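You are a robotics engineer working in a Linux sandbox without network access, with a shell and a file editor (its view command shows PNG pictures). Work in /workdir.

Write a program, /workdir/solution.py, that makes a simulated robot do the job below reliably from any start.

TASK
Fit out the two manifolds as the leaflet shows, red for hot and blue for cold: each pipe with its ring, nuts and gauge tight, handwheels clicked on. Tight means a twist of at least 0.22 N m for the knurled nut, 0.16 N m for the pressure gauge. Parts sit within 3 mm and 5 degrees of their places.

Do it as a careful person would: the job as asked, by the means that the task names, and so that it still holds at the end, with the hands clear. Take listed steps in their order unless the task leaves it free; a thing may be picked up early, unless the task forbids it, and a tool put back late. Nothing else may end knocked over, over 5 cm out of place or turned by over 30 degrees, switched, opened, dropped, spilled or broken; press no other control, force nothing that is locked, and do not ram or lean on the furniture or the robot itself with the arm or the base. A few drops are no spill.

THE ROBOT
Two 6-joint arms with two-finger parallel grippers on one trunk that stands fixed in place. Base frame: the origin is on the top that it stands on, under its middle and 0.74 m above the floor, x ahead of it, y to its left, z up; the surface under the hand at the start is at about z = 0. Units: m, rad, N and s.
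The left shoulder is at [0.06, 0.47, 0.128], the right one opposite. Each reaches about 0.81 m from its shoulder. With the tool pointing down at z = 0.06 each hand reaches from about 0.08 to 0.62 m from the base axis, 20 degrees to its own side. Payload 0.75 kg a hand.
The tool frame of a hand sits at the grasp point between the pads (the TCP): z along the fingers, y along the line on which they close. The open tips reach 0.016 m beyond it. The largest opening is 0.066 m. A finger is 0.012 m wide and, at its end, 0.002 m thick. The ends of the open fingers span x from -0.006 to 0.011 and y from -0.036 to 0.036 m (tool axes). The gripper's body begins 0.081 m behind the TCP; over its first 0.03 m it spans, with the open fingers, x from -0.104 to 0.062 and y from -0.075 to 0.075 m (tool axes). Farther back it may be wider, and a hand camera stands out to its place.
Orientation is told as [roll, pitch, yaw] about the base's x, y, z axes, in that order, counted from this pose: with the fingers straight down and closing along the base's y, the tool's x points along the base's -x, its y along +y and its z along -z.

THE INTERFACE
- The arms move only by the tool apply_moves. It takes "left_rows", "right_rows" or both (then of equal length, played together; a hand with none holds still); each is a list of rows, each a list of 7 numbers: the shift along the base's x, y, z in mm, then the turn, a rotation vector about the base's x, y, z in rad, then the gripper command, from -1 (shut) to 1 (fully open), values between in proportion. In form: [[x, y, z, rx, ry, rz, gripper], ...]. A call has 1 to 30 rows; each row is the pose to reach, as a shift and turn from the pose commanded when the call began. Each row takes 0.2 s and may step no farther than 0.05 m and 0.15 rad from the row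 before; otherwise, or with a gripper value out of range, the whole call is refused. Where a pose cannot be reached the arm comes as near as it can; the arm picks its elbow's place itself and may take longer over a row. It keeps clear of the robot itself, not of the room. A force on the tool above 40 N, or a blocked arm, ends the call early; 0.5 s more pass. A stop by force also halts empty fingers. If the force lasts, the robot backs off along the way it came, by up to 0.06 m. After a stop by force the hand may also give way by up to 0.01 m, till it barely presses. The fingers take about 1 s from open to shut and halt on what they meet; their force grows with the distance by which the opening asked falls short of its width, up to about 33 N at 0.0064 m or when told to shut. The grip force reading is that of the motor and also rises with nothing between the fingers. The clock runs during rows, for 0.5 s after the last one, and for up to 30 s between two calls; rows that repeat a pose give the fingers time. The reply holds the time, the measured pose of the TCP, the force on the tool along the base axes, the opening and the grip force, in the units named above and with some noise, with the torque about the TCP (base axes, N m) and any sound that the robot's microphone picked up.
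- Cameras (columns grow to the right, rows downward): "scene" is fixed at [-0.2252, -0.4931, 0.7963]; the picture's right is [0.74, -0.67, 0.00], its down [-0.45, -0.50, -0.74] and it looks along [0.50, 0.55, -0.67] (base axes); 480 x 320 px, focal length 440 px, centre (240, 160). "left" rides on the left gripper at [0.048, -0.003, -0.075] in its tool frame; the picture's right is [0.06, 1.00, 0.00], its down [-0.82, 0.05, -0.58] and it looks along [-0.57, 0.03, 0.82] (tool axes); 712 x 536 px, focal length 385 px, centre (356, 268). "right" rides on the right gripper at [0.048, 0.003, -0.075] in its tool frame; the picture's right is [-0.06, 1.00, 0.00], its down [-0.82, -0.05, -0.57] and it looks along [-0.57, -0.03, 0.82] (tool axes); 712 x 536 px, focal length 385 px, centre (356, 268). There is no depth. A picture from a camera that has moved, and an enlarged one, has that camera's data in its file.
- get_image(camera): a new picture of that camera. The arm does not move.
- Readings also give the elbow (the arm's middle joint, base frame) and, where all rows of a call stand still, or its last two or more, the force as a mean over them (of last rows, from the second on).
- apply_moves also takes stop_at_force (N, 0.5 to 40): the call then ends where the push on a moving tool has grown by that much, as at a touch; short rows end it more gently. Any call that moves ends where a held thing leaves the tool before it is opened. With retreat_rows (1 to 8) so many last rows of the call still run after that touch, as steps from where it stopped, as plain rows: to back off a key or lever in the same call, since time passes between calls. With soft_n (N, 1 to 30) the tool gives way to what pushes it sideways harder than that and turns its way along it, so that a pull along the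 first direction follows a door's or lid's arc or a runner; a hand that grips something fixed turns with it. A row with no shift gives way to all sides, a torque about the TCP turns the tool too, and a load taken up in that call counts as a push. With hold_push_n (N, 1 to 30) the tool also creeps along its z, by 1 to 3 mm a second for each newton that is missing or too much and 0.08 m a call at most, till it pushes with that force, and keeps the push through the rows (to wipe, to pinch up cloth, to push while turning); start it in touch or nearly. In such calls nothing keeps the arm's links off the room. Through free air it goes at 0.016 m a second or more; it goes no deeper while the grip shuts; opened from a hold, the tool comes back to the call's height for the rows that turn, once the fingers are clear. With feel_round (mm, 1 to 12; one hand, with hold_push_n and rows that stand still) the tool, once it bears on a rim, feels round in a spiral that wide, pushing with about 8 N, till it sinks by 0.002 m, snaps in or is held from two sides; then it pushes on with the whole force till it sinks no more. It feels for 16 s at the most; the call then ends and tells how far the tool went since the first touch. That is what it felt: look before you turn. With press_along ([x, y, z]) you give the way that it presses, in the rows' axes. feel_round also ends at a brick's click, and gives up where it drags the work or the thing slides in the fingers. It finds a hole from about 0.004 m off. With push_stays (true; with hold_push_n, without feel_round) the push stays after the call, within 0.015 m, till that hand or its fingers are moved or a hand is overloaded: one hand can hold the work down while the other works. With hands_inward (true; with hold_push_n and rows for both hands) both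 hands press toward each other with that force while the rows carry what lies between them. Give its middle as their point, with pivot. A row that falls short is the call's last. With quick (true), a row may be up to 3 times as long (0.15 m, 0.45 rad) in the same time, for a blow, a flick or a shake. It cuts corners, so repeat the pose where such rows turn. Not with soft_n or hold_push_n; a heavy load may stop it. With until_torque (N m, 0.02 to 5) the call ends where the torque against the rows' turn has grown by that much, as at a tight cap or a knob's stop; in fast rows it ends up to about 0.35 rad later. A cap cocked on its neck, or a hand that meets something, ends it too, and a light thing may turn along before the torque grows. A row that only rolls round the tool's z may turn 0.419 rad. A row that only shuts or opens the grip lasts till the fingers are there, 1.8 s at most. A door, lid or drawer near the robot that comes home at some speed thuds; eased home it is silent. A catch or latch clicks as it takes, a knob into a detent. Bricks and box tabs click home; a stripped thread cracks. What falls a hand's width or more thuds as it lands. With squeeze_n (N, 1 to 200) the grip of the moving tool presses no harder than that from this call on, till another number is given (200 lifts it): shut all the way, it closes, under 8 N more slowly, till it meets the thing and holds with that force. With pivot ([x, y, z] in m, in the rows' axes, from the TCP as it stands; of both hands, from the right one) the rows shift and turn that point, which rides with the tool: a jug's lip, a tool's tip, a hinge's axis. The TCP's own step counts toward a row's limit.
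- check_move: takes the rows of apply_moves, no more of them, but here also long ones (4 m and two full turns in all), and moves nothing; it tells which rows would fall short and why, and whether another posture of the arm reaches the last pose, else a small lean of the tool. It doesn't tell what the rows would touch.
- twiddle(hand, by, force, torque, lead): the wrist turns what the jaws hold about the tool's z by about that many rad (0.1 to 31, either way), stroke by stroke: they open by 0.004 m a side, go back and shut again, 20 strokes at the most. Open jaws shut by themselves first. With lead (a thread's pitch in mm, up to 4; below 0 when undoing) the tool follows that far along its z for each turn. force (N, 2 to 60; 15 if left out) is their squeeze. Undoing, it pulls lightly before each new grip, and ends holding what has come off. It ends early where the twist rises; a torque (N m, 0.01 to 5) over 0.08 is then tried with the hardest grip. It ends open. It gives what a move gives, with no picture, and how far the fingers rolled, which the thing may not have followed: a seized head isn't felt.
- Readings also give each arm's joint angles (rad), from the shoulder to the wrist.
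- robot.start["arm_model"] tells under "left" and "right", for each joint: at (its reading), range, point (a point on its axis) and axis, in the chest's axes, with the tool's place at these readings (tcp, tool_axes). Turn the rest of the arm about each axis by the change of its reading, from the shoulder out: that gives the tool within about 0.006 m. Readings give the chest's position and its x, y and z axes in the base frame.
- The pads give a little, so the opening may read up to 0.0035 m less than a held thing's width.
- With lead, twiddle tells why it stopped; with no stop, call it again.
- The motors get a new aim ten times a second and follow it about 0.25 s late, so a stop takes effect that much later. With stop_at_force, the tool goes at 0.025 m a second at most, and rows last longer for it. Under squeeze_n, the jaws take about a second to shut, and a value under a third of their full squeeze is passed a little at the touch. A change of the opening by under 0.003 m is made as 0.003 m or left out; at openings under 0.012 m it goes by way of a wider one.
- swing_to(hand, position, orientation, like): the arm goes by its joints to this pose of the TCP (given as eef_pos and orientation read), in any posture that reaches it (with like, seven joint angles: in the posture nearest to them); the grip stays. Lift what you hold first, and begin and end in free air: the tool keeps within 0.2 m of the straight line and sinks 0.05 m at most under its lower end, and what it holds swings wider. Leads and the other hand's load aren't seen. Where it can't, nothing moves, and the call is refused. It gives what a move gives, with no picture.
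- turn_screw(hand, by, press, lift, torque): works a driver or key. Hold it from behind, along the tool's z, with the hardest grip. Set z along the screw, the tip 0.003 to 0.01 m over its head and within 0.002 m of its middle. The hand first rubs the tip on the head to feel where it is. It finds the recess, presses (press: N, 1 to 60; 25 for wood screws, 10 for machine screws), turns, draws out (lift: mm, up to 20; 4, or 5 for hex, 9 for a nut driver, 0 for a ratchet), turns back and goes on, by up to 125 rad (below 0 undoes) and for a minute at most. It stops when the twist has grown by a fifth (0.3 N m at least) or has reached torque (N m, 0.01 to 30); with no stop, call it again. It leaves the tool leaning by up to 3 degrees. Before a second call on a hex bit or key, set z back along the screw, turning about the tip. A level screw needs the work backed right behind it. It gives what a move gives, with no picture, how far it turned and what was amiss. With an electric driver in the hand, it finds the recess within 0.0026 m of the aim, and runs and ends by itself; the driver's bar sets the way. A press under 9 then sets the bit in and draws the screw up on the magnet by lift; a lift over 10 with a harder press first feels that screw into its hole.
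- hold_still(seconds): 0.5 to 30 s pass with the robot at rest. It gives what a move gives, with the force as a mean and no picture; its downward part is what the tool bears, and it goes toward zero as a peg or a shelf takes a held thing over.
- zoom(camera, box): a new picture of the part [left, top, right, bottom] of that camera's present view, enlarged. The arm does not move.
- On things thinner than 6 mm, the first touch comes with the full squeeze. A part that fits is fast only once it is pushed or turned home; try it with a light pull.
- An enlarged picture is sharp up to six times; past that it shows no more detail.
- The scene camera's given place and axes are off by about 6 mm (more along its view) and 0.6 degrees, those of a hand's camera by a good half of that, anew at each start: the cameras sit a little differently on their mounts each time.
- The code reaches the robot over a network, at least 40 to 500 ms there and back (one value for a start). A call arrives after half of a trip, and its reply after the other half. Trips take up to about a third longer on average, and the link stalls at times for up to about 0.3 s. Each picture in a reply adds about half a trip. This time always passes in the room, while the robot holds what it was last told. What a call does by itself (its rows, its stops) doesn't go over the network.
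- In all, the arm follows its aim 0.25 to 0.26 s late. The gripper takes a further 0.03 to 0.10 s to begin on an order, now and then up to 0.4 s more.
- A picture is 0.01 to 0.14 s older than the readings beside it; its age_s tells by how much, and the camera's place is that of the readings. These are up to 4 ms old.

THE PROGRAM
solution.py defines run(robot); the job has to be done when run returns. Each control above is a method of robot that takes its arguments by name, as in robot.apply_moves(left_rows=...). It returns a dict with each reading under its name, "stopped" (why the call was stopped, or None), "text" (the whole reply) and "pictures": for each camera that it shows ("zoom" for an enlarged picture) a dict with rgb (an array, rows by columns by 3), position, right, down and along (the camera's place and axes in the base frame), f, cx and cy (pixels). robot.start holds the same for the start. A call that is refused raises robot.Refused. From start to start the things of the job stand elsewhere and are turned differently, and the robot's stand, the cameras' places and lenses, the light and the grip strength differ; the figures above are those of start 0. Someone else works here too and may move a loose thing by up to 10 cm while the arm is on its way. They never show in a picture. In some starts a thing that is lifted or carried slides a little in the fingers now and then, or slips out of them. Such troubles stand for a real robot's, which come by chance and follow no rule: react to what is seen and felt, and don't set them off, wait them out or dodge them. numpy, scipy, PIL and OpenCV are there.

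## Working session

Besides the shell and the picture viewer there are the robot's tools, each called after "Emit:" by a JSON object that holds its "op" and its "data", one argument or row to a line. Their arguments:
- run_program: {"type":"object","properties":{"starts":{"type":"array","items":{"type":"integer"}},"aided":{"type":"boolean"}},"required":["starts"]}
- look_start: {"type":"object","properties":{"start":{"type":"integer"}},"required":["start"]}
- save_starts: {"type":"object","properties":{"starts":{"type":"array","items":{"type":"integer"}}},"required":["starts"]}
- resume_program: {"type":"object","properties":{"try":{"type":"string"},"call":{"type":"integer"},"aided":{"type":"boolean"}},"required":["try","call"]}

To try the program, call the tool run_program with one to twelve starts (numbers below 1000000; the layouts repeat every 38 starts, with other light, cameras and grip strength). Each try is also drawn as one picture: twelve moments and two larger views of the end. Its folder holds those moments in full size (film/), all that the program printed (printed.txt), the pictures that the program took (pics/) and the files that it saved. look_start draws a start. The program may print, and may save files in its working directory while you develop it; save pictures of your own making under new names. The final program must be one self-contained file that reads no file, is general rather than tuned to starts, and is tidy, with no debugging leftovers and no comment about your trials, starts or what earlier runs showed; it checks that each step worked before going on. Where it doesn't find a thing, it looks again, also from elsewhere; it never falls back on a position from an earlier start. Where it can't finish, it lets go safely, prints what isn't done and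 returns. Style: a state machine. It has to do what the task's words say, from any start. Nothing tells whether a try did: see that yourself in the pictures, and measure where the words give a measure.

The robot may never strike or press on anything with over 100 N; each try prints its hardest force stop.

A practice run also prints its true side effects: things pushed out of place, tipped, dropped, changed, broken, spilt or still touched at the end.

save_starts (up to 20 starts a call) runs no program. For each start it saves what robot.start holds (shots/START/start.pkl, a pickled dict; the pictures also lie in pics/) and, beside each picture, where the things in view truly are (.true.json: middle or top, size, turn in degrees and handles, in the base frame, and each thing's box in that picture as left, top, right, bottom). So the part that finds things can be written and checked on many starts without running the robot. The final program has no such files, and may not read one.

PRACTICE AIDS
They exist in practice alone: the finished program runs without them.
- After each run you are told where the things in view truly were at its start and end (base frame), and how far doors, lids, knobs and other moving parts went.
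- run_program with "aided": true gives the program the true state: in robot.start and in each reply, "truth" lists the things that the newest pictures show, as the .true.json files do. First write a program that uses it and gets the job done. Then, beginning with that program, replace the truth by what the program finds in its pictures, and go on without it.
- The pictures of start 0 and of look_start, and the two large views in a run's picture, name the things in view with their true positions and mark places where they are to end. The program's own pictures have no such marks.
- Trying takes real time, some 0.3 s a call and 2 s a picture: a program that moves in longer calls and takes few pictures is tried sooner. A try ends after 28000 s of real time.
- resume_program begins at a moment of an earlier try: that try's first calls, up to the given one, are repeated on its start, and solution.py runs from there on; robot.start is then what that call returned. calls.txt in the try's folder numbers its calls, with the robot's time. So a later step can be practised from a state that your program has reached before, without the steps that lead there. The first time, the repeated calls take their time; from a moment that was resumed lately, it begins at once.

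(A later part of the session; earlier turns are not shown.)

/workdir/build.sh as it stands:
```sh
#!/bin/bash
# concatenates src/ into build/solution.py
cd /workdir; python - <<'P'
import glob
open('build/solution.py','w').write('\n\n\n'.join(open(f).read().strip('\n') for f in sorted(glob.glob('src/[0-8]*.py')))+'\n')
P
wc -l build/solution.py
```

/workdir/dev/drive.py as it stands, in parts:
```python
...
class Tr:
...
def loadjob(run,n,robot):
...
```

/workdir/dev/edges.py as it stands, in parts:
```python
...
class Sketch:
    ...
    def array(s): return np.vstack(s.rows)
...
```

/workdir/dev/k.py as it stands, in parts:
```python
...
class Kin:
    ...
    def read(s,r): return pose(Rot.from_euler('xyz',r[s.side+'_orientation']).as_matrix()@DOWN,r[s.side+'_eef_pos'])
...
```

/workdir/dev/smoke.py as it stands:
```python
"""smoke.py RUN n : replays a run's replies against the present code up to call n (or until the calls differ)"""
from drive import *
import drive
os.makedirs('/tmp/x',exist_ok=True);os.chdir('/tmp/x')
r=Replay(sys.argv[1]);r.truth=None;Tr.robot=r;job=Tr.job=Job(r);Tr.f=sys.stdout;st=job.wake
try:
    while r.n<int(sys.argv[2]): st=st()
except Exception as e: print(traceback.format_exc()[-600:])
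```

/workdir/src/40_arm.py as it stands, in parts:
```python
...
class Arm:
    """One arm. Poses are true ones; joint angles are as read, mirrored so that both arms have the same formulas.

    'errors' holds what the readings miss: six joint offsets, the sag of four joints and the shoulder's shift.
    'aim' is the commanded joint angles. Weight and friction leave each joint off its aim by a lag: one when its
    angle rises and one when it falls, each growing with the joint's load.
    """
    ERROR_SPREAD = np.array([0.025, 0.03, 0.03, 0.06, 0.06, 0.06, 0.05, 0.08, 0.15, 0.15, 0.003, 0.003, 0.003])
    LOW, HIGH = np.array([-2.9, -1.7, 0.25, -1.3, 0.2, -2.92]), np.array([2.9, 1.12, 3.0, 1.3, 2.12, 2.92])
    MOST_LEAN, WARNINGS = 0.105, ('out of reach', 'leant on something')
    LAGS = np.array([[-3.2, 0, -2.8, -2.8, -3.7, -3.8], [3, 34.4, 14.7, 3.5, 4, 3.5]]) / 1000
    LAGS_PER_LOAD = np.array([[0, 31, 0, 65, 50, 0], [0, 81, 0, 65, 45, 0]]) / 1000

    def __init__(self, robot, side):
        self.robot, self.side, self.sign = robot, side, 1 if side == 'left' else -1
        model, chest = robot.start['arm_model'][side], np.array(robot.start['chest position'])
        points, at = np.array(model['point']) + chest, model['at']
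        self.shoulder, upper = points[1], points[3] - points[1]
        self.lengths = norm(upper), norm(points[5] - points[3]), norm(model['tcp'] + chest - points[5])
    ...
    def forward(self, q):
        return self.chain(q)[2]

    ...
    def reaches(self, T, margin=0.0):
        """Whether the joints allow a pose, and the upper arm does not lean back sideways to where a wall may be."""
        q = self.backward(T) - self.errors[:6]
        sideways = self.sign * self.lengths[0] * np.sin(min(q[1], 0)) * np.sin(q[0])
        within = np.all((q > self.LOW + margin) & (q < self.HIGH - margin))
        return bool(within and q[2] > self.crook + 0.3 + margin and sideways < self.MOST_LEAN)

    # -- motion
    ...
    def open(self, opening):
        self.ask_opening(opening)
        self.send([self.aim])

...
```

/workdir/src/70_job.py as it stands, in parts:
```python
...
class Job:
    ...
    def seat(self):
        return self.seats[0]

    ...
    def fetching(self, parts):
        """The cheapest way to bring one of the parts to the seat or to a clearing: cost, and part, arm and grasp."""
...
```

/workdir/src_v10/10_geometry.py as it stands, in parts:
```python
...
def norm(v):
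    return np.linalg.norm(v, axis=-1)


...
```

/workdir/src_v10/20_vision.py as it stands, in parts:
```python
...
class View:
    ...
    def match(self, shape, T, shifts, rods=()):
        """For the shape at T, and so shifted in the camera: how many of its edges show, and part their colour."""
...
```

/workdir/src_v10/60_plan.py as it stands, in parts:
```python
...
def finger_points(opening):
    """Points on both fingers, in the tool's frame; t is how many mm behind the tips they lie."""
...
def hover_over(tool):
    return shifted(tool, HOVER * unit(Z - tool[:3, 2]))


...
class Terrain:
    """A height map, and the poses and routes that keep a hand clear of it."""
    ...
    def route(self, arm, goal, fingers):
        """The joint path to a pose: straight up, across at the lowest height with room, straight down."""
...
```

```bash
cd /workdir; cat src/70_job.py
```

```text
# ---------------------------------------------------------------- the state machine

class Job:
    """Each state is a method that does one step, checks it, and returns the next state."""
    MOST_SETBACKS, MOST_CARRIES, MOST_VIEWS, TOO_COSTLY = 30, 12, 30, 25
    STROKE, FREE_TURN, MOST_TURN, PAD_MIDDLE = 2.72, 16.5, 36, 3.5 * MM

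    def __init__(self, robot):
        self.robot, self.arms = robot, [Arm(robot, side) for side in ('left', 'right')]
        self.arm = self.mounter = self.arms[0]
        self.calibration = Calibration(self.arms)
        self.table = Table(self.calibration)
        self.scout = Scout(self.table, self.arms)
        self.seats, self.undone, self.decoys = list(SEATS), [], []
        self.part = self.hold = self.goal = self.entry = None
        self.start_seat()

    def run(self, state):
        retries = {self.inspect: self.choose, self.approach: self.choose, self.grasp: self.choose,
                   self.set_down: self.carry, self.aim: self.carry, self.insert: self.carry, self.release: self.check,
                   self.screw: self.check, self.tighten: self.screw, self.press: self.check,
                   self.let_go: self.skip, self.finish: None}
        while state:
            if self.setbacks > self.MOST_SETBACKS and self.hold is None and state not in (self.finish, self.done):
                state = self.skip
            try:
                state = state()
            except (Halt, ValueError, self.robot.Refused) as trouble:
                print(f'Backing off from "{state.__name__}": {trouble}')
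                state = self.recover(retries.get(state, state))

    # -- helpers

    @property
    def seat(self):
        return self.seats[0]

    def start_seat(self):
        self.setbacks, self.carries, self.turned, self.table.failed = 0, 0, 0, []
        self.mounter.clicked = False

    def on_seat(self, height):
        return carry(self.calibration.plate, (*self.seat.place, height))

    def missing(self, kind):
        return sum(seat.kind is kind for seat in self.seats) - sum(part.kind is kind for part in self.table.loose)

    def holding(self):
        return abs(self.arm.opening - self.part.kind.width) < 0.004

    def held_point(self, height):
        """A point on the held part's axis, so far above its foot, in the tool's frame."""
        return carry(self.hold, (height - self.part.kind.half) * Z)

    def travel(self, goal, opening=None):
        """Takes the hand, with what it holds, to a pose."""
        arm = self.arm
        if arm.adrift:
            self.lift(arm.tool()[2, 3] + 0.02)
        fingers = finger_points(round(max(arm.opening, opening or 0), 3))
        if self.hold is not None:
            fingers = np.r_[fingers, part_points(self.part.kind, self.hold)]
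        path = Terrain(self.table).route(arm, goal, fingers)
        if opening is not None:
            arm.ask_opening(opening)
        arm.follow(path, rest=True)
        if self.hold is not None and not self.holding():
            raise Halt('the part is gone')

    def lift(self, height):
        """Raises the hand straight up until its tips are at that height."""
        rungs = ladder(self.arm, self.arm.tool(), min(height + TIPS, HIGHEST))
        if rungs:
            self.arm.follow([q for _, q in rungs], rest=True)
        self.arm.anchor()

    def use(self, arm):
        if arm is not self.arm:
            self.travel(parking(self.arm))
            self.arm = arm

    def look(self):
        """Takes a picture with the hand in use, and learns from the plate if it shows."""
        view, rods = self.arm.look(), []
        if self.calibration.place is not None:
            parts = self.table.loose + self.table.mounted
            if self.hold is not None:
                parts = parts + [Part(self.part.kind, self.arm.tool() @ self.hold)]
            rods = moved_rods(inverse(self.calibration.plate), [part.rod() for part in parts])
        self.calibration.sight(view, rods)
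        return view

    def look_out(self, arms):
        """Takes the most telling picture that one of these arms can; an arm must first see the plate."""
        terrain, choices = Terrain(self.table), []
        for arm in arms:
            need = self.table.on_plate(self.scout.cells) * 1.0 if self.calibration.count(arm) < 2 else self.scout.need
            gain, lookout = self.scout.best(arm, terrain, need)
            choices.append((gain * (1.4 if arm is self.arm else 1), arm, lookout))
        _, arm, lookout = max(choices, key=lambda choice: choice[0])
        self.use(arm)
        self.travel(lookout, FULL_OPENING)
        self.scout.note(self.look())

    def upright(self, roll, tips, x):
        """The tool straight down over the seat: its wrist rolled so, its tips at that height, the seat's axis at x."""
        at = self.on_seat(tips + TIPS)
        toward = at - self.arm.shoulder
        axes = about_z(np.arctan2(toward[1], toward[0])) @ DOWN
        axes = axes @ about_z(roll - self.arm.joints(pose(axes, at))[5])
        return pose(axes, at - x * axes[:, 0])

    def seating(self, terrain, arm, part, hold):
        """The cost and the tool's pose for mounting a part as it is held. A fallen one has to be stood up first."""
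        fallen = lean(part.axis) > 1 and not part.kind.two_way
        if fallen or arm is not self.mounter or part.kind is not self.seat.kind:
            return np.inf, None
        middle = self.on_seat(self.seat.lands + part.kind.half)
        cost, tool = terrain.placing(arm, part.kind, hold, middle, self.seat.rise, self.seat.aside)
        return cost + 2 * tilt(hold) ** 2, tool

    def fetching(self, parts):
        """The cheapest way to bring one of the parts to the seat or to a clearing: cost, and part, arm and grasp."""
        at_seat, choices = Terrain(self.table, spare=self.on_seat(0)), []
        clearings = at_seat.clearings(self.mounter)
        for part in parts:
            terrain = Terrain(self.table, but=part)
            choices += [(cost + 1 - part.score, part, arm, tool, hold)
                        for arm in self.arms for cost, tool, hold in terrain.grasps(arm, part)]
        least, plan = self.TOO_COSTLY, None
        for cost, part, arm, tool, hold in sorted(choices, key=lambda choice: choice[0]):
            onward = self.seating(at_seat, arm, part, hold)[0] if cost < least else np.inf
            if cost + RELAY_COST < min(least, cost + onward):
                onward = min(onward, RELAY_COST + at_seat.setting_down(arm, part, hold, clearings, self.mounter)[0])
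            if cost + onward < least:
                least, plan = cost + onward, (part, arm, tool)
        return least, plan

    # -- states that find things

    def wake(self):
        for arm in self.arms:
            arm.anchor()
        return self.find_plate

    def find_plate(self):
        other = self.arms[1]
        other.follow([other.joints(parking(other))], rest=True)
        for yaw, y in itertools.product((0, -0.9, 0.9), (0.2, 0.32, 0.1)):
            self.arm.follow([self.arm.joints(pose(about_z(yaw) @ DOWN, (0.24, y, 0.3)))], rest=True)
            view = self.look()
            if self.calibration.place is not None:
                self.scout.focus(self.calibration.plate[:3, 3], 0.42)
                self.scout.note(view)
                return self.survey
        return self.finish

    def survey(self):
        for arm, count in zip(self.arms, (7, 4)):
            while sum(view.arm is arm for view in self.scout.views) < count:
                self.look_out([arm])
        return self.search

    def search(self):
        """Looks on for the parts whose places aren't known, and takes less sure finds as it goes on."""
        table, scout = self.table, self.scout
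        for _ in range(2):
            self.look_out(self.arms)
        views = [locate(view) for view in scout.views]
        for view in views[scout.used:]:
            table.survey(view)
        table.map()
        scout.used, scout.rounds = len(views), scout.rounds + 1
        for kind in dict.fromkeys(seat.kind for seat in self.seats):
            self.gather(kind)
        table.map()
        wanted = any(self.missing(seat.kind) > 0 for seat in self.seats)
        if any(part.kind is self.seat.kind for part in table.loose) and (not wanted or scout.rounds > 3):
            return self.choose
        return self.search if len(views) < self.MOST_VIEWS else self.skip

    def gather(self, kind):
        """Admits the finds of a kind. Upright ones come first, unless a part has just been lost."""
        scout, finds = self.scout, []
        searches = [(scout.views, kind.rests[:1])]
        if scout.rounds > 3 or self.setbacks and kind is self.seat.kind:
            searches.append((scout.views if scout.rounds == 4 else scout.views[-2:], kind.rests[1:]))
        if scout.rounds > 2 and kind is self.seat.kind:
            searches.append((scout.views[-2:], kind.leans))
        for pictures, ways in searches:
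            if self.missing(kind) > 0:
                for part in self.table.spot(pictures, scout.views, kind, ways, scout.covers):
                    letdowns = sum(decoy.kind is kind and norm(decoy.at - part.at) < 0.02 for decoy in self.decoys)
                    finds.append(part.marked_down(0.15 * letdowns))
                self.admit(finds, 0.65)
        self.admit(finds, max(0.65 - 0.05 * scout.rounds, 0.45))

    def admit(self, finds, least):
        """Adds as many of the finds to the loose parts as are missing, but none where something else is known to be."""
        for part in likeliest(finds):
            if part.score > least and self.missing(part.kind) > 0 and self.table.vacant(part.at):
                if all(norm(part.at - other.at) > 0.015 for other in self.table.loose):
                    self.table.loose.append(part)

    def forget(self, part):
        """Drops a find that did not hold up, and looks anew. If it was unsure, finds there will count for less."""
        self.table.loose.remove(part)
        if part.score < 0.65:
            self.decoys.append(part)
        return self.lost(part.at)

    def lost(self, place):
        self.setbacks += 1
        self.scout.focus(place, 0.14)
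        return self.search

    # -- states that fetch a part

    def choose(self):
        """Picks the part to take for the next seat; or, if that is hemmed in, a neighbour to move out of the way."""
        if not self.seats:
            return self.finish
        kind, loose = self.seat.kind, self.table.loose
        parts = [part for part in loose if part.kind is kind]
        if not parts:
            self.scout.focus(self.calibration.plate[:3, 3], 0.42)
            return self.search
        cost, plan = self.fetching(parts)
        for other in [other for other in loose if other.kind is not kind and any(map(other.adjoins, parts))]:
            if cost > 2 * RELAY_COST:
                moving, way = self.fetching([other])
                loose.remove(other)
                moving += self.fetching(parts)[0]
                loose.append(other)
                if moving < cost:
                    cost, plan = moving, way
        if plan is None:
            self.table.tread(parts[0], 0.012 + 0.003 * self.setbacks)
            self.setbacks += 1
            return self.forget(parts[0])
        self.part, arm, self.goal = plan
        self.use(arm)
        return self.approach if self.part.upright or self.part.inspected else self.inspect

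    def inspect(self):
        """Looks down at a fallen or doubtful part from two sides, to tell how it lies."""
        part, views = self.part, []
        for tool in Terrain(self.table).close_ups(self.arm, part.at):
            self.travel(tool, FULL_OPENING)
            views.append(self.look())
        found = self.table.identify(views, part) if views else part
        part.T, part.score, part.inspected = found.T, found.score, True
        return self.choose if found.score > 0.52 else self.forget(part)

    def approach(self):
        """Looks at the part from just above it."""
        part = self.part
        self.travel(hover_over(self.goal), part.kind.opening)
        found = self.table.examine(self.look(), part, 0.015)
        if found.score < 0.65 and not part.inspected:
            return self.inspect
        if found.score < 0.3:
            self.table.failed.append(self.goal)
            return self.forget(part)
        change = gap(part.T, found.T)
        self.goal = found.T @ inverse(part.T) @ self.goal
        part.T, part.score = found.T, max(part.score, found.score)
        if norm(change[:3]) > 0.007 or norm(change[3:]) > 0.15:
            self.setbacks += 1
            return self.choose
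        return self.grasp

    def grasp(self):
        arm, part = self.arm, self.part
        part.inspected = False
        arm.glide(self.goal, 0.009, touch=True)
        if arm.tool()[2, 3] < self.goal[2, 3] + 0.007:
            arm.settle(self.goal, PINCH, within=1.2 * MM, touch=True)
        miss = carry(arm.tool(), PINCH) - carry(self.goal, PINCH)
        if norm(miss) > 5 * MM or miss[2] > 0.55 * part.kind.half:
            raise Halt('something is in the way')
        arm.relax()
        arm.shut()
        if not self.holding():
            arm.open(part.kind.opening)
            self.table.failed.append(self.goal)
            return self.forget(part)
        self.carries = 0
        hold = inverse(arm.tool()) @ part.T
        if part.kind.two_way and hold[2, 2] > 0:
            hold = hold @ pose(DOWN)
        axis = unit(hold[:3, 2] * (1, 0, 1))
        self.hold = pose(align(hold[:3, 2], axis) @ hold[:3, :3], hold[:3, 3] * (1, 0, 1))
        self.table.loose.remove(part)
        return self.carry

    def carry(self):
        """Decides whether the part goes to its seat as it is held, or is first put on the table to be taken anew."""
        self.carries += 1
        if self.carries > self.MOST_CARRIES:
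            return self.let_go
        terrain = Terrain(self.table, spare=self.on_seat(0))
        direct, self.goal = self.seating(terrain, self.arm, self.part, self.hold)
        direct += 0.3 * (self.carries - 1) ** 2
        if direct > RELAY_COST:
            clearings = terrain.clearings(self.mounter)
            cost, tool = terrain.setting_down(self.arm, self.part, self.hold, clearings, self.mounter)
            if cost + RELAY_COST + 1 < direct:
                self.goal = tool
                return self.set_down
        return self.aim if direct < np.inf else self.let_go

    def refit_hold(self, view):
        """Finds how the part sits in the fingers now, and rights the goal by that. Tells whether the goal still does.

        A ring mirrors what is around it, so it is taken to have moved only where that fits far better.
        """
        kind, before, mount = self.part.kind, self.hold, self.arm.camera.mount
        best, least = None, 0.5
        for angle in [None] * (kind is RING) + sorted(np.arange(-6, 7) * 0.25, key=abs):
            unmoved, hold = angle is None, pose(about_y(angle or 0), PINCH) @ pose(at=-PINCH) @ before
            slide, swivel = (MM, 0) if unmoved else (3 * MM, 0.1)
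            spread = np.diag([slide, 0.3 * MM, slide, 0.01, swivel, 0])[:, [0, 2, 1, 3, 4]]
            spread = np.c_[lever(inverse(hold) @ pose(at=PINCH)) @ spread, (0, 0, 0, 0, 0, 0.2)]
            fit = view.best_fit(kind.shape, inverse(mount) @ hold, spread, enough=0.6 if unmoved else 0.75)
            if fit.share > least:
                best, least = fit, fit.share + (0.2 if unmoved else 0.05)
            if best and best.share > 0.65:
                break
        if best is None:
            self.table.failed.append(self.goal)
            return False
        self.hold = mount @ best.T
        axes = align((self.goal @ self.hold)[:3, 2], (self.goal @ before)[:3, 2]) @ self.goal[:3, :3]
        self.goal = pose(axes, (self.goal @ before)[:3, 3] - axes @ self.hold[:3, 3])
        change = gap(before, self.hold)
        return norm(change[:3]) < 0.005 and norm(change[3:5]) < 0.12

    def set_down(self):
        """Puts the held part in a clearing, from where the mounting arm can take it well."""
        arm, kind = self.arm, self.part.kind
        self.travel(raised(self.goal, HOVER))
        if not (self.refit_hold(self.look()) and arm.reaches(self.goal)):
            return self.carry
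        arm.glide(raised(self.goal, 0.008), 0.012)
        arm.glide(raised(self.goal, -1.5 * MM), 0.004, touch=True)
        arm.relax()
        planned = self.goal @ self.hold
        self.table.loose.append(Part(kind, shifted(planned, (arm.tool() @ self.hold - planned)[:3, 3] * (1, 1, 0))))
        if not self.table.loose[-1].upright:
            self.table.failed.append(self.goal)
        self.hold = None
        arm.open(kind.opening)
        self.lift(arm.tool()[2, 3] + 0.02)
        self.setbacks += 1
        return self.choose

    # -- states that mount it

    def aim(self):
        """Looks at the held part and at its seat from close by."""
        seat = self.seat
        self.travel(raised(self.goal, seat.rise, seat.aside))
        view = self.look()
        if not self.holding():
            raise Halt('the part is gone')
        if not (self.refit_hold(view) and self.arm.reaches(raised(self.goal, seat.rise))):
            return self.carry
        self.entry = self.on_seat(seat.meets)
        if seat.on_pipe:
            pipe, T = PIPES[seat.manifold], pose(at=self.on_seat(0.1))
            spread = lever(pose(at=-0.035 * Z)) @ np.diag([0.4 * MM, 0.4 * MM, 0.5 * MM, 0.03, 0.03, 0])
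            held, port = Part(seat.kind, self.arm.tool() @ self.hold), (self.on_seat(0), self.on_seat(0.09), 0.012)
            rods = moved_rods(inverse(T), [held.rod(), port])
            fit = view.fit(pipe.shape, inverse(view.eye) @ T, spread, (12, 10, 8, 6, 4, 3, 2, 2), rods)
            if fit.share < 0.4:
                raise Halt('the pipe does not show')
            self.entry = carry(view.eye @ fit.T, pipe.half * Z)
        return self.insert

    def insert(self):
        """Lowers the part in steps, each a light push beyond where it is. Where it sticks, it tries to the side."""
        arm, seat = self.arm, self.seat
        guide, axes = self.held_point(seat.meets - seat.catches), self.goal[:3, :3]
        end = self.on_seat(seat.lands + seat.meets - seat.catches)

        def at(foot, side=0):
            share = (seat.catches - foot) / (seat.catches - seat.lands)
            point = self.entry + np.clip(share, 0, 1) * (end - self.entry) * (1, 1, 0) + (foot - seat.catches) * Z
            return pose(axes, point + side - axes @ guide)

        arm.glide(at(seat.meets + 0.012), 0.015)
        arm.glide(at(seat.catches + 0.004), 0.008, touch=seat.catches < seat.meets)
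        foot, side, stalls = seat.catches + 0.003, 0, 0
        arm.settle(at(foot), guide, touch=seat.catches < seat.meets)
        while stalls < 5 and self.holding():
            sliding = seat.on_pipe and seat.lands + 0.012 < foot < seat.catches - 0.006
            wanted = max(foot - (0.02 if sliding else 0.007), seat.lands + 0.005 if sliding else seat.lands - 0.002)
            arm.glide(at(wanted, side), 0.008 if sliding else 0.004, touch=True)
            miss = carry(arm.tool(), guide) - carry(at(wanted), guide)
            before, foot = foot, wanted + miss[2]
            if norm(miss[:2]) > 0.007:
                break
            if foot < seat.lands + 0.0015 or foot < seat.lands + 0.0028 and foot > before - 0.001:
                return self.release
            if foot > before - 0.002 and foot > seat.lands + 0.0028:
                aside = min(0.6 + 0.7 * self.carries, 2.6) * MM * (stalls > 0)
                side = aside * about_z(1.9 * (stalls + self.setbacks))[:, 0]
                arm.glide(at(foot + 0.002, side), touch=True)
                stalls += 1
        raise Halt('the part did not go in')

    def release(self):
        self.arm.relax()
        self.hold = None
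        self.arm.open(self.seat.kind.opening)
        return self.fastening() or self.check

    def fastening(self):
        """The state that makes the part fast on its seat, if it still needs one."""
        if self.seat.clicks and not self.arm.clicked:
            return self.press
        return self.screw if self.seat.twist else None

    def straddle(self, roll, x):
        """Turns the open fingers round the seated part, centred so as not to drag it, and readies them to grip."""
        arm, tips = self.arm, self.seat.tips
        arm.open(min(self.seat.kind.width + 0.013, FULL_OPENING))
        arm.settle(self.upright(arm.q[5], tips, 0), within=1.5 * MM, rest=True)
        arm.roll(roll)
        arm.settle(self.upright(roll, tips, x), within=MM)
        arm.relax()

    def screw(self):
        """Runs the part down its thread with a light grip, stroke by stroke, until it resists or the fingers skid."""
        arm = self.arm
        while self.turned < self.MOST_TURN:
            self.straddle(-self.STROKE, 0.5 * MM)
            arm.shut(squeeze=14)
            if not self.holding():
                arm.open(self.seat.kind.opening)
                self.setbacks += 3
                return self.check
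            centre = arm.tool()[:2, 3]
            while arm.q[5] < self.STROKE - 0.1:
                before, free = arm.q[5], self.FREE_TURN - self.turned
                pace, span = (0.39, free) if free > 0.5 else (0.08, 0.7)
                stopped = arm.roll(min(before + span, self.STROKE), pace, until_torque=0.12)['stopped']
                self.turned += arm.q[5] - before
                if stopped or arm.twist > 0.17 or norm(arm.tool()[:2, 3] - centre) > 0.003:
                    arm.relax()
                    return self.tighten
            arm.relax()
        self.turned = 0
        raise Halt('the thread does not take')

    def tighten(self):
        """Twists with the full grip, in small steps, until the wrist reads the torque that is wanted."""
        arm, seat = self.arm, self.seat
        self.straddle(arm.q[5] - np.pi * (arm.q[5] > 1.9), self.PAD_MIDDLE)
        arm.shut()
        start, twists = arm.q[5], [0, 0, 0]
        while np.mean(twists[-3:]) < seat.twist and arm.q[5] - start < 0.7 and len(twists) < 60:
            arm.roll(arm.aim[5] + np.clip((seat.twist - twists[-1]) / 5, 0.012, 0.04))
            twists.append(arm.twist)
        tight = np.mean(twists[-3:]) > 0.9 * seat.twist and self.holding()
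        arm.relax()
        arm.open(seat.kind.opening)
        if not tight:
            raise Halt('it is not tight')
        return self.done

    def press(self):
        """Presses on the handwheel's hub with shut fingertips until it clicks."""
        arm, seat = self.arm, self.seat
        top = seat.lands + 2 * seat.kind.half
        self.lift(top + 0.012)
        arm.shut()
        roll = arm.q[5]
        arm.glide(self.upright(roll, top + 0.009, self.PAD_MIDDLE), 0.01)
        arm.settle(self.upright(roll, top + 0.007, self.PAD_MIDDLE), within=MM)
        for depth in np.arange(0.003, 0.026, 0.0025):
            arm.glide(self.upright(roll, top - depth, self.PAD_MIDDLE), 0.005, touch=True)
            if arm.clicked or arm.push > 35:
                break
        self.lift(top + 0.02)
        if not arm.clicked:
            raise Halt('there was no click')
        return self.done

    def check(self):
        """Looks whether the part sits on its seat."""
        seat, kind = self.seat, self.seat.kind
        part = Part(kind, pose(at=self.on_seat(seat.lands + kind.half)))
        for roll in (self.arm.q[5], wrap(self.arm.q[5] + 2)):
            tips = max(part.at[2] + kind.half + 0.03, seat.meets + 0.012)
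            self.travel(self.upright(np.clip(roll, -2.6, 2.6), tips, -0.012), FULL_OPENING)
            if self.table.seated(self.look(), part):
                return self.fastening() or self.done
        return self.lost(part.at)

    def done(self):
        seat = self.seat
        self.table.mounted.append(Part(seat.kind, pose(at=self.on_seat(seat.home + seat.kind.half))))
        self.seats.pop(0)
        self.start_seat()
        return self.choose

    # -- states for when things go wrong, and the end

    def recover(self, retry):
        """Backs off after a halt, and goes on with the state 'retry' unless the part was dropped."""
        arm = self.arm
        self.setbacks += 1
        self.table.failed.append(arm.tool() if self.goal is None else self.goal)
        place = arm.tool()[:3, 3]
        try:
            arm.relax()
            if self.hold is None and arm.grip < -0.9:
                arm.open(min(arm.opening + 0.012, FULL_OPENING))
            self.lift(place[2] + 0.03)
        except (Halt, self.robot.Refused):
            self.setbacks += 1
        if self.hold is not None and not self.holding():
            self.hold = None
            over_seat = arm is self.mounter and norm((place - self.on_seat(0))[:2]) < 0.02
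            return self.check if over_seat else self.lost(place)
        return retry

    def let_go(self):
        """Lays a part that can't be stood upright on the table just as it is held."""
        arm, kind, axes = self.arm, self.part.kind, self.arm.tool()[:3, :3]
        lowest = (np.r_[finger_points(kind.opening), part_points(kind, self.hold)] @ axes[2]).min()
        terrain = Terrain(self.table)
        tools = [pose(about_z(spin) @ axes, place + (0.002 - lowest) * Z)
                 for place in terrain.clearings(arm) for spin in SPINS[::2]]
        tool = min(tools, key=lambda T: terrain.rate(arm, T, kind.opening, raised(T, HOVER)), default=arm.tool())
        try:
            self.travel(raised(tool, HOVER))
            arm.glide(tool, 0.008, touch=True)
        finally:
            self.hold = None
            arm.open(kind.opening)
        return self.lost(tool[:3, 3])

    def skip(self):
        """Gives up the present seat and those that build on it."""
        if self.calibration.place is None or not self.seats:
            return self.finish
        self.undone += [seat for seat in self.seats if seat.place == self.seat.place]
        self.seats = [seat for seat in self.seats if seat not in self.undone]
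        self.start_seat()
        return self.choose

    def finish(self):
        for seat in self.undone + self.seats:
            print('Not done:', seat.name)
        if self.calibration.place is not None:
            self.travel(parking(self.arm))
        return None


def run(robot):
    job = Job(robot)
    job.run(job.wake)
```

```bash
cd /workdir; python - <<'P'
f='src/40_arm.py';s=open(f).read()
s=s.replace("""    MOST_LEAN, WARNINGS = 0.105, ('out of reach', 'leant on something')
""","""    WARNINGS = 'out of reach', 'leant on something'
""")
s=s.replace("""        sideways = self.sign * self.lengths[0] * np.sin(min(q[1], 0)) * np.sin(q[0])
        within = np.all((q > self.LOW + margin) & (q < self.HIGH - margin))
        return bool(within and q[2] > self.crook + 0.3 + margin and sideways < self.MOST_LEAN)
""","""        sideways = self.sign * self.lengths[0] * np.sin(min(q[1], 0)) * np.sin(q[0])
        within = np.all((q > self.LOW + margin) & (q < self.HIGH - margin)) and q[2] > self.crook + 0.3 + margin
        return bool(within and sideways < min(0.15 - 0.07 * np.cos(q[0]), 0.105))
""")
open(f,'w').write(s)
P
grep -n "MOST_LEAN" -r src dev | head; cd dev; python lean.py '031_*' '033_*' '036_*' '037_*' '039_*' 2>&1 | tail -40
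```

```text
031_start5 259.8 465.5 44.0 tilt was 0.00 now 0.00 cost 0.3 lean 23 top 319
033_start1 184.3 329.0 4.5 tilt was 0.20 now 0.20 cost 1.2 lean 106 top 320
033_start17 198.1 331.0 4.5 tilt was 0.20 now 0.00 cost 0.7 lean 94 top 320
033_start18 94.5 321.1 4.5 tilt was 0.20 now 0.20 cost 0.7 lean 100 top 320
033_start19 130.5 323.4 4.5 tilt was 0.20 now 0.20 cost 0.7 lean 106 top 320
033_start21 227.8 374.2 4.5 tilt was 0.00 now 0.00 cost 0.5 lean 82 top 320
033_start24 186.4 379.5 4.5 tilt was 0.00 now 0.00 cost 0.9 lean 92 top 320
033_start28 225.9 448.9 4.5 tilt was 0.00 now 0.00 cost 0.4 lean 38 top 320
033_start4 233.5 462.6 4.5 tilt was 0.00 now 0.00 cost 1.0 lean 33 top 320
033_start6 214.6 492.9 4.5 tilt was 0.20 now 0.20 cost 0.6 lean 0 top 320
033_start6 261.7 430.4 4.5 tilt was 0.20 now 0.20 cost 0.8 lean 40 top 320
033_start7 259.2 417.6 44.0 tilt was 0.00 now 0.00 cost 0.4 lean 32 top 319
036_start17 198.0 329.2 4.5 tilt was 0.00 now 0.00 cost 0.8 lean 100 top 320
036_start38 216.1 366.4 4.5 tilt was 0.00 now 0.00 cost 0.5 lean 100 top 320
036_start38 99.3 284.0 4.5 tilt was 0.20 now 0.20 cost 0.5 lean 109 top 320
036_start40 265.7 417.6 44.0 tilt was 0.00 now 0.00 cost 0.4 lean 31 top 319
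036_start40 247.9 504.3 4.5 tilt was 0.00 now 0.00 cost 0.4 lean 29 top 320
036_start41 239.5 424.3 4.5 tilt was 0.00 now 0.00 cost 0.5 lean 47 top 320
036_start43 259.9 466.2 44.0 tilt was 0.00 now 0.00 cost 0.3 lean 9 top 319
036_start69 190.9 336.0 4.5 tilt was 0.00 now 0.00 cost 0.7 lean 101 top 320
036_start73 97.4 305.5 4.5 tilt was 0.00 now 0.20 cost 0.6 lean 104 top 320
036_start74 212.2 397.8 4.5 tilt was 0.00 now 0.00 cost 0.5 lean 76 top 320
036_start75 231.2 466.3 4.5 tilt was 0.00 now 0.00 cost 0.6 lean 27 top 320
037_start17 195.6 330.7 4.5 tilt was 0.00 now 0.00 cost 0.8 lean 101 top 320
037_start18 94.6 318.1 4.5 tilt was 0.20 now 0.20 cost 0.7 lean 102 top 320
037_start55 196.0 330.7 4.5 tilt was 0.00 now 0.00 cost 0.8 lean 101 top 320
037_start56 92.7 318.5 4.5 tilt was 0.20 now 0.20 cost 0.6 lean 102 top 320
037_start57 131.0 322.0 4.5 tilt was 0.20 now 0.20 cost 0.8 lean 107 top 320
037_start59 227.2 377.3 4.5 tilt was 0.00 now 0.00 cost 0.5 lean 82 top 320
037_start65 263.7 467.2 44.0 tilt was 0.00 now 0.00 cost 0.3 lean 2 top 319
037_start65 138.2 320.2 4.5 tilt was 0.00 now 0.20 cost 0.5 lean 105 top 320
037_start65 147.9 602.7 4.5 tilt was 0.00 now 0.00 cost 0.9 lean 11 top 320
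039_start18 94.7 318.2 4.5 tilt was 0.20 now 0.20 cost 0.7 lean 101 top 320
039_start57 130.9 322.8 4.5 tilt was 0.20 now 0.20 cost 0.8 lean 106 top 320
039_start65 263.4 467.4 44.0 tilt was 0.00 now 0.00 cost 0.3 lean 2 top 319
039_start65 137.6 321.1 4.5 tilt was 0.20 now 0.20 cost 0.5 lean 105 top 320
039_start65 147.8 603.1 4.5 tilt was 0.00 now 0.00 cost 0.9 lean 10 top 320
039_start76 217.8 366.4 4.5 tilt was 0.00 now 0.00 cost 0.6 lean 83 top 320
039_start76 102.2 284.2 4.5 tilt was 0.20 now 0.20 cost 0.6 lean 109 top 320
039_start77 183.2 326.8 4.5 tilt was 0.00 now 0.00 cost 0.8 lean 105 top 320
```

```bash
cd /workdir/dev; cat > lean2.py <<'P'
"""margin to the wall along the planned route, by heading"""
from drive import *
import re
class R: n=0;last={'time':0}
Tr.robot=R;os.environ['S']='choose'
for run in sorted(sum((glob.glob(f'/workdir/runs/{g}') for g in sys.argv[1:]),[])):
    L=open(run+'/trace.txt').read().split('\n')
    for l,m in zip(L,L[1:]):
        k=re.match(r'   left \[(.*?)\] tilt (\S+)',m)
        if 'CHOOSE' in l and k and norm(np.array(k[1].split(),float)[:2]-(60,470))<215:
            job,st=loadjob(os.path.basename(run),int(l.split()[0]),R);job.use=lambda a:setattr(job,'arm',a)
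            parts=[p for p in job.table.loose if p.kind is job.seat.kind and norm(p.at*1000-np.array(k[1].split(),float))<1];cost,plan=job.fetching(parts)
            if plan is None: print(run[14:],k[1],'NO PLAN');continue
            part,a,g=plan;path=Terrain(job.table).route(a,hover_over(g),finger_points(.037))
            qs=np.concatenate([np.linspace(x,y,10) for x,y in zip(path,path[1:])])
            ln=306*np.sin(np.minimum(qs[:,1],0))*np.sin(qs[:,0]);wall=np.interp(abs(qs[:,0]),[0,.57,.85,1.15,1.6],[90,100,115,137,170])
            i=(wall-ln).argmin()
            if wall[i]-ln[i]<20: print(run[14:],k[1],'margin %.0f at %d/%d q0 %.2f q1 %.2f lean %.0f z %.0f'%(wall[i]-ln[i],i,len(qs),qs[i,0],qs[i,1],ln[i],1000*a.forward(qs[i])[2,3]),'err',a.errors[:2].round(3))
P
python lean2.py '031_*' '033_*' '036_*' '037_*' '039_*' 2>&1 | tail -40
```

```text
031_start0 215.4 367.9 4.5 margin 16 at 9/60 q0 -0.55 q1 -0.55 lean 84 z 147 err [-0.02  0.01]
031_start32 139.7 366.3 4.5 margin 18 at 29/100 q0 -0.94 q1 -0.43 lean 103 z 201 err [-0.01 -0.  ]
033_start17 198.1 331.0 4.5 margin 16 at 9/40 q0 -0.76 q1 -0.46 lean 94 z 98 err [-0.01 -0.  ]
033_start21 227.8 374.2 4.5 margin 18 at 29/100 q0 -0.55 q1 -0.54 lean 82 z 201 err [ 0.01 -0.  ]
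033_start24 186.4 379.5 4.5 margin 10 at 29/100 q0 -0.61 q1 -0.55 lean 92 z 204 err [-0.01  0.  ]
036_start17 198.0 329.2 4.5 margin 10 at 9/60 q0 -0.77 q1 -0.49 lean 100 z 144 err [-0.01  0.  ]
036_start69 190.9 336.0 4.5 margin 13 at 49/100 q0 -0.83 q1 -0.46 lean 101 z 171 err [ 0.04 -0.  ]
037_start17 195.6 330.7 4.5 margin 12 at 9/70 q0 -0.81 q1 -0.47 lean 101 z 171 err [-0.01  0.01]
037_start55 196.0 330.7 4.5 margin 12 at 29/60 q0 -0.81 q1 -0.47 lean 101 z 116 err [-0.    0.01]
037_start59 227.2 377.3 4.5 margin 18 at 29/100 q0 -0.54 q1 -0.54 lean 82 z 200 err [ 0.01 -0.  ]
039_start76 217.8 366.4 4.5 margin 17 at 9/60 q0 -0.55 q1 -0.54 lean 83 z 146 err [-0.02  0.01]
039_start77 183.2 326.8 4.5 margin 9 at 59/100 q0 -0.83 q1 -0.48 lean 105 z 146 err [-0.01  0.  ]
```

```bash
cd /workdir; ./build.sh; cp build/solution.py solution.py; rm -rf src_v11; cp -r src src_v11; awk 'length>120' solution.py | wc -l; cd dev; timeout 300 python smoke.py 039_start18 120 2>&1 | tail -5
```

```text
2057 build/solution.py
0
   miss [-0.3 0.5 0.6] w 0.0207 hold [3.8 -0.0 12.4]
118 t0 CARRY l 
118 t0 AIM l 
   hold 120 share 0.90 shift [-0.3 0.0 -0.7] turn 0.0 T-me [-0.2 -0.4 0.0] tilt 0
   entry [0.4 0.5 0.2] slack [0.1 -0.0 0.1] tilt 0.00 q5 -1.8
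```

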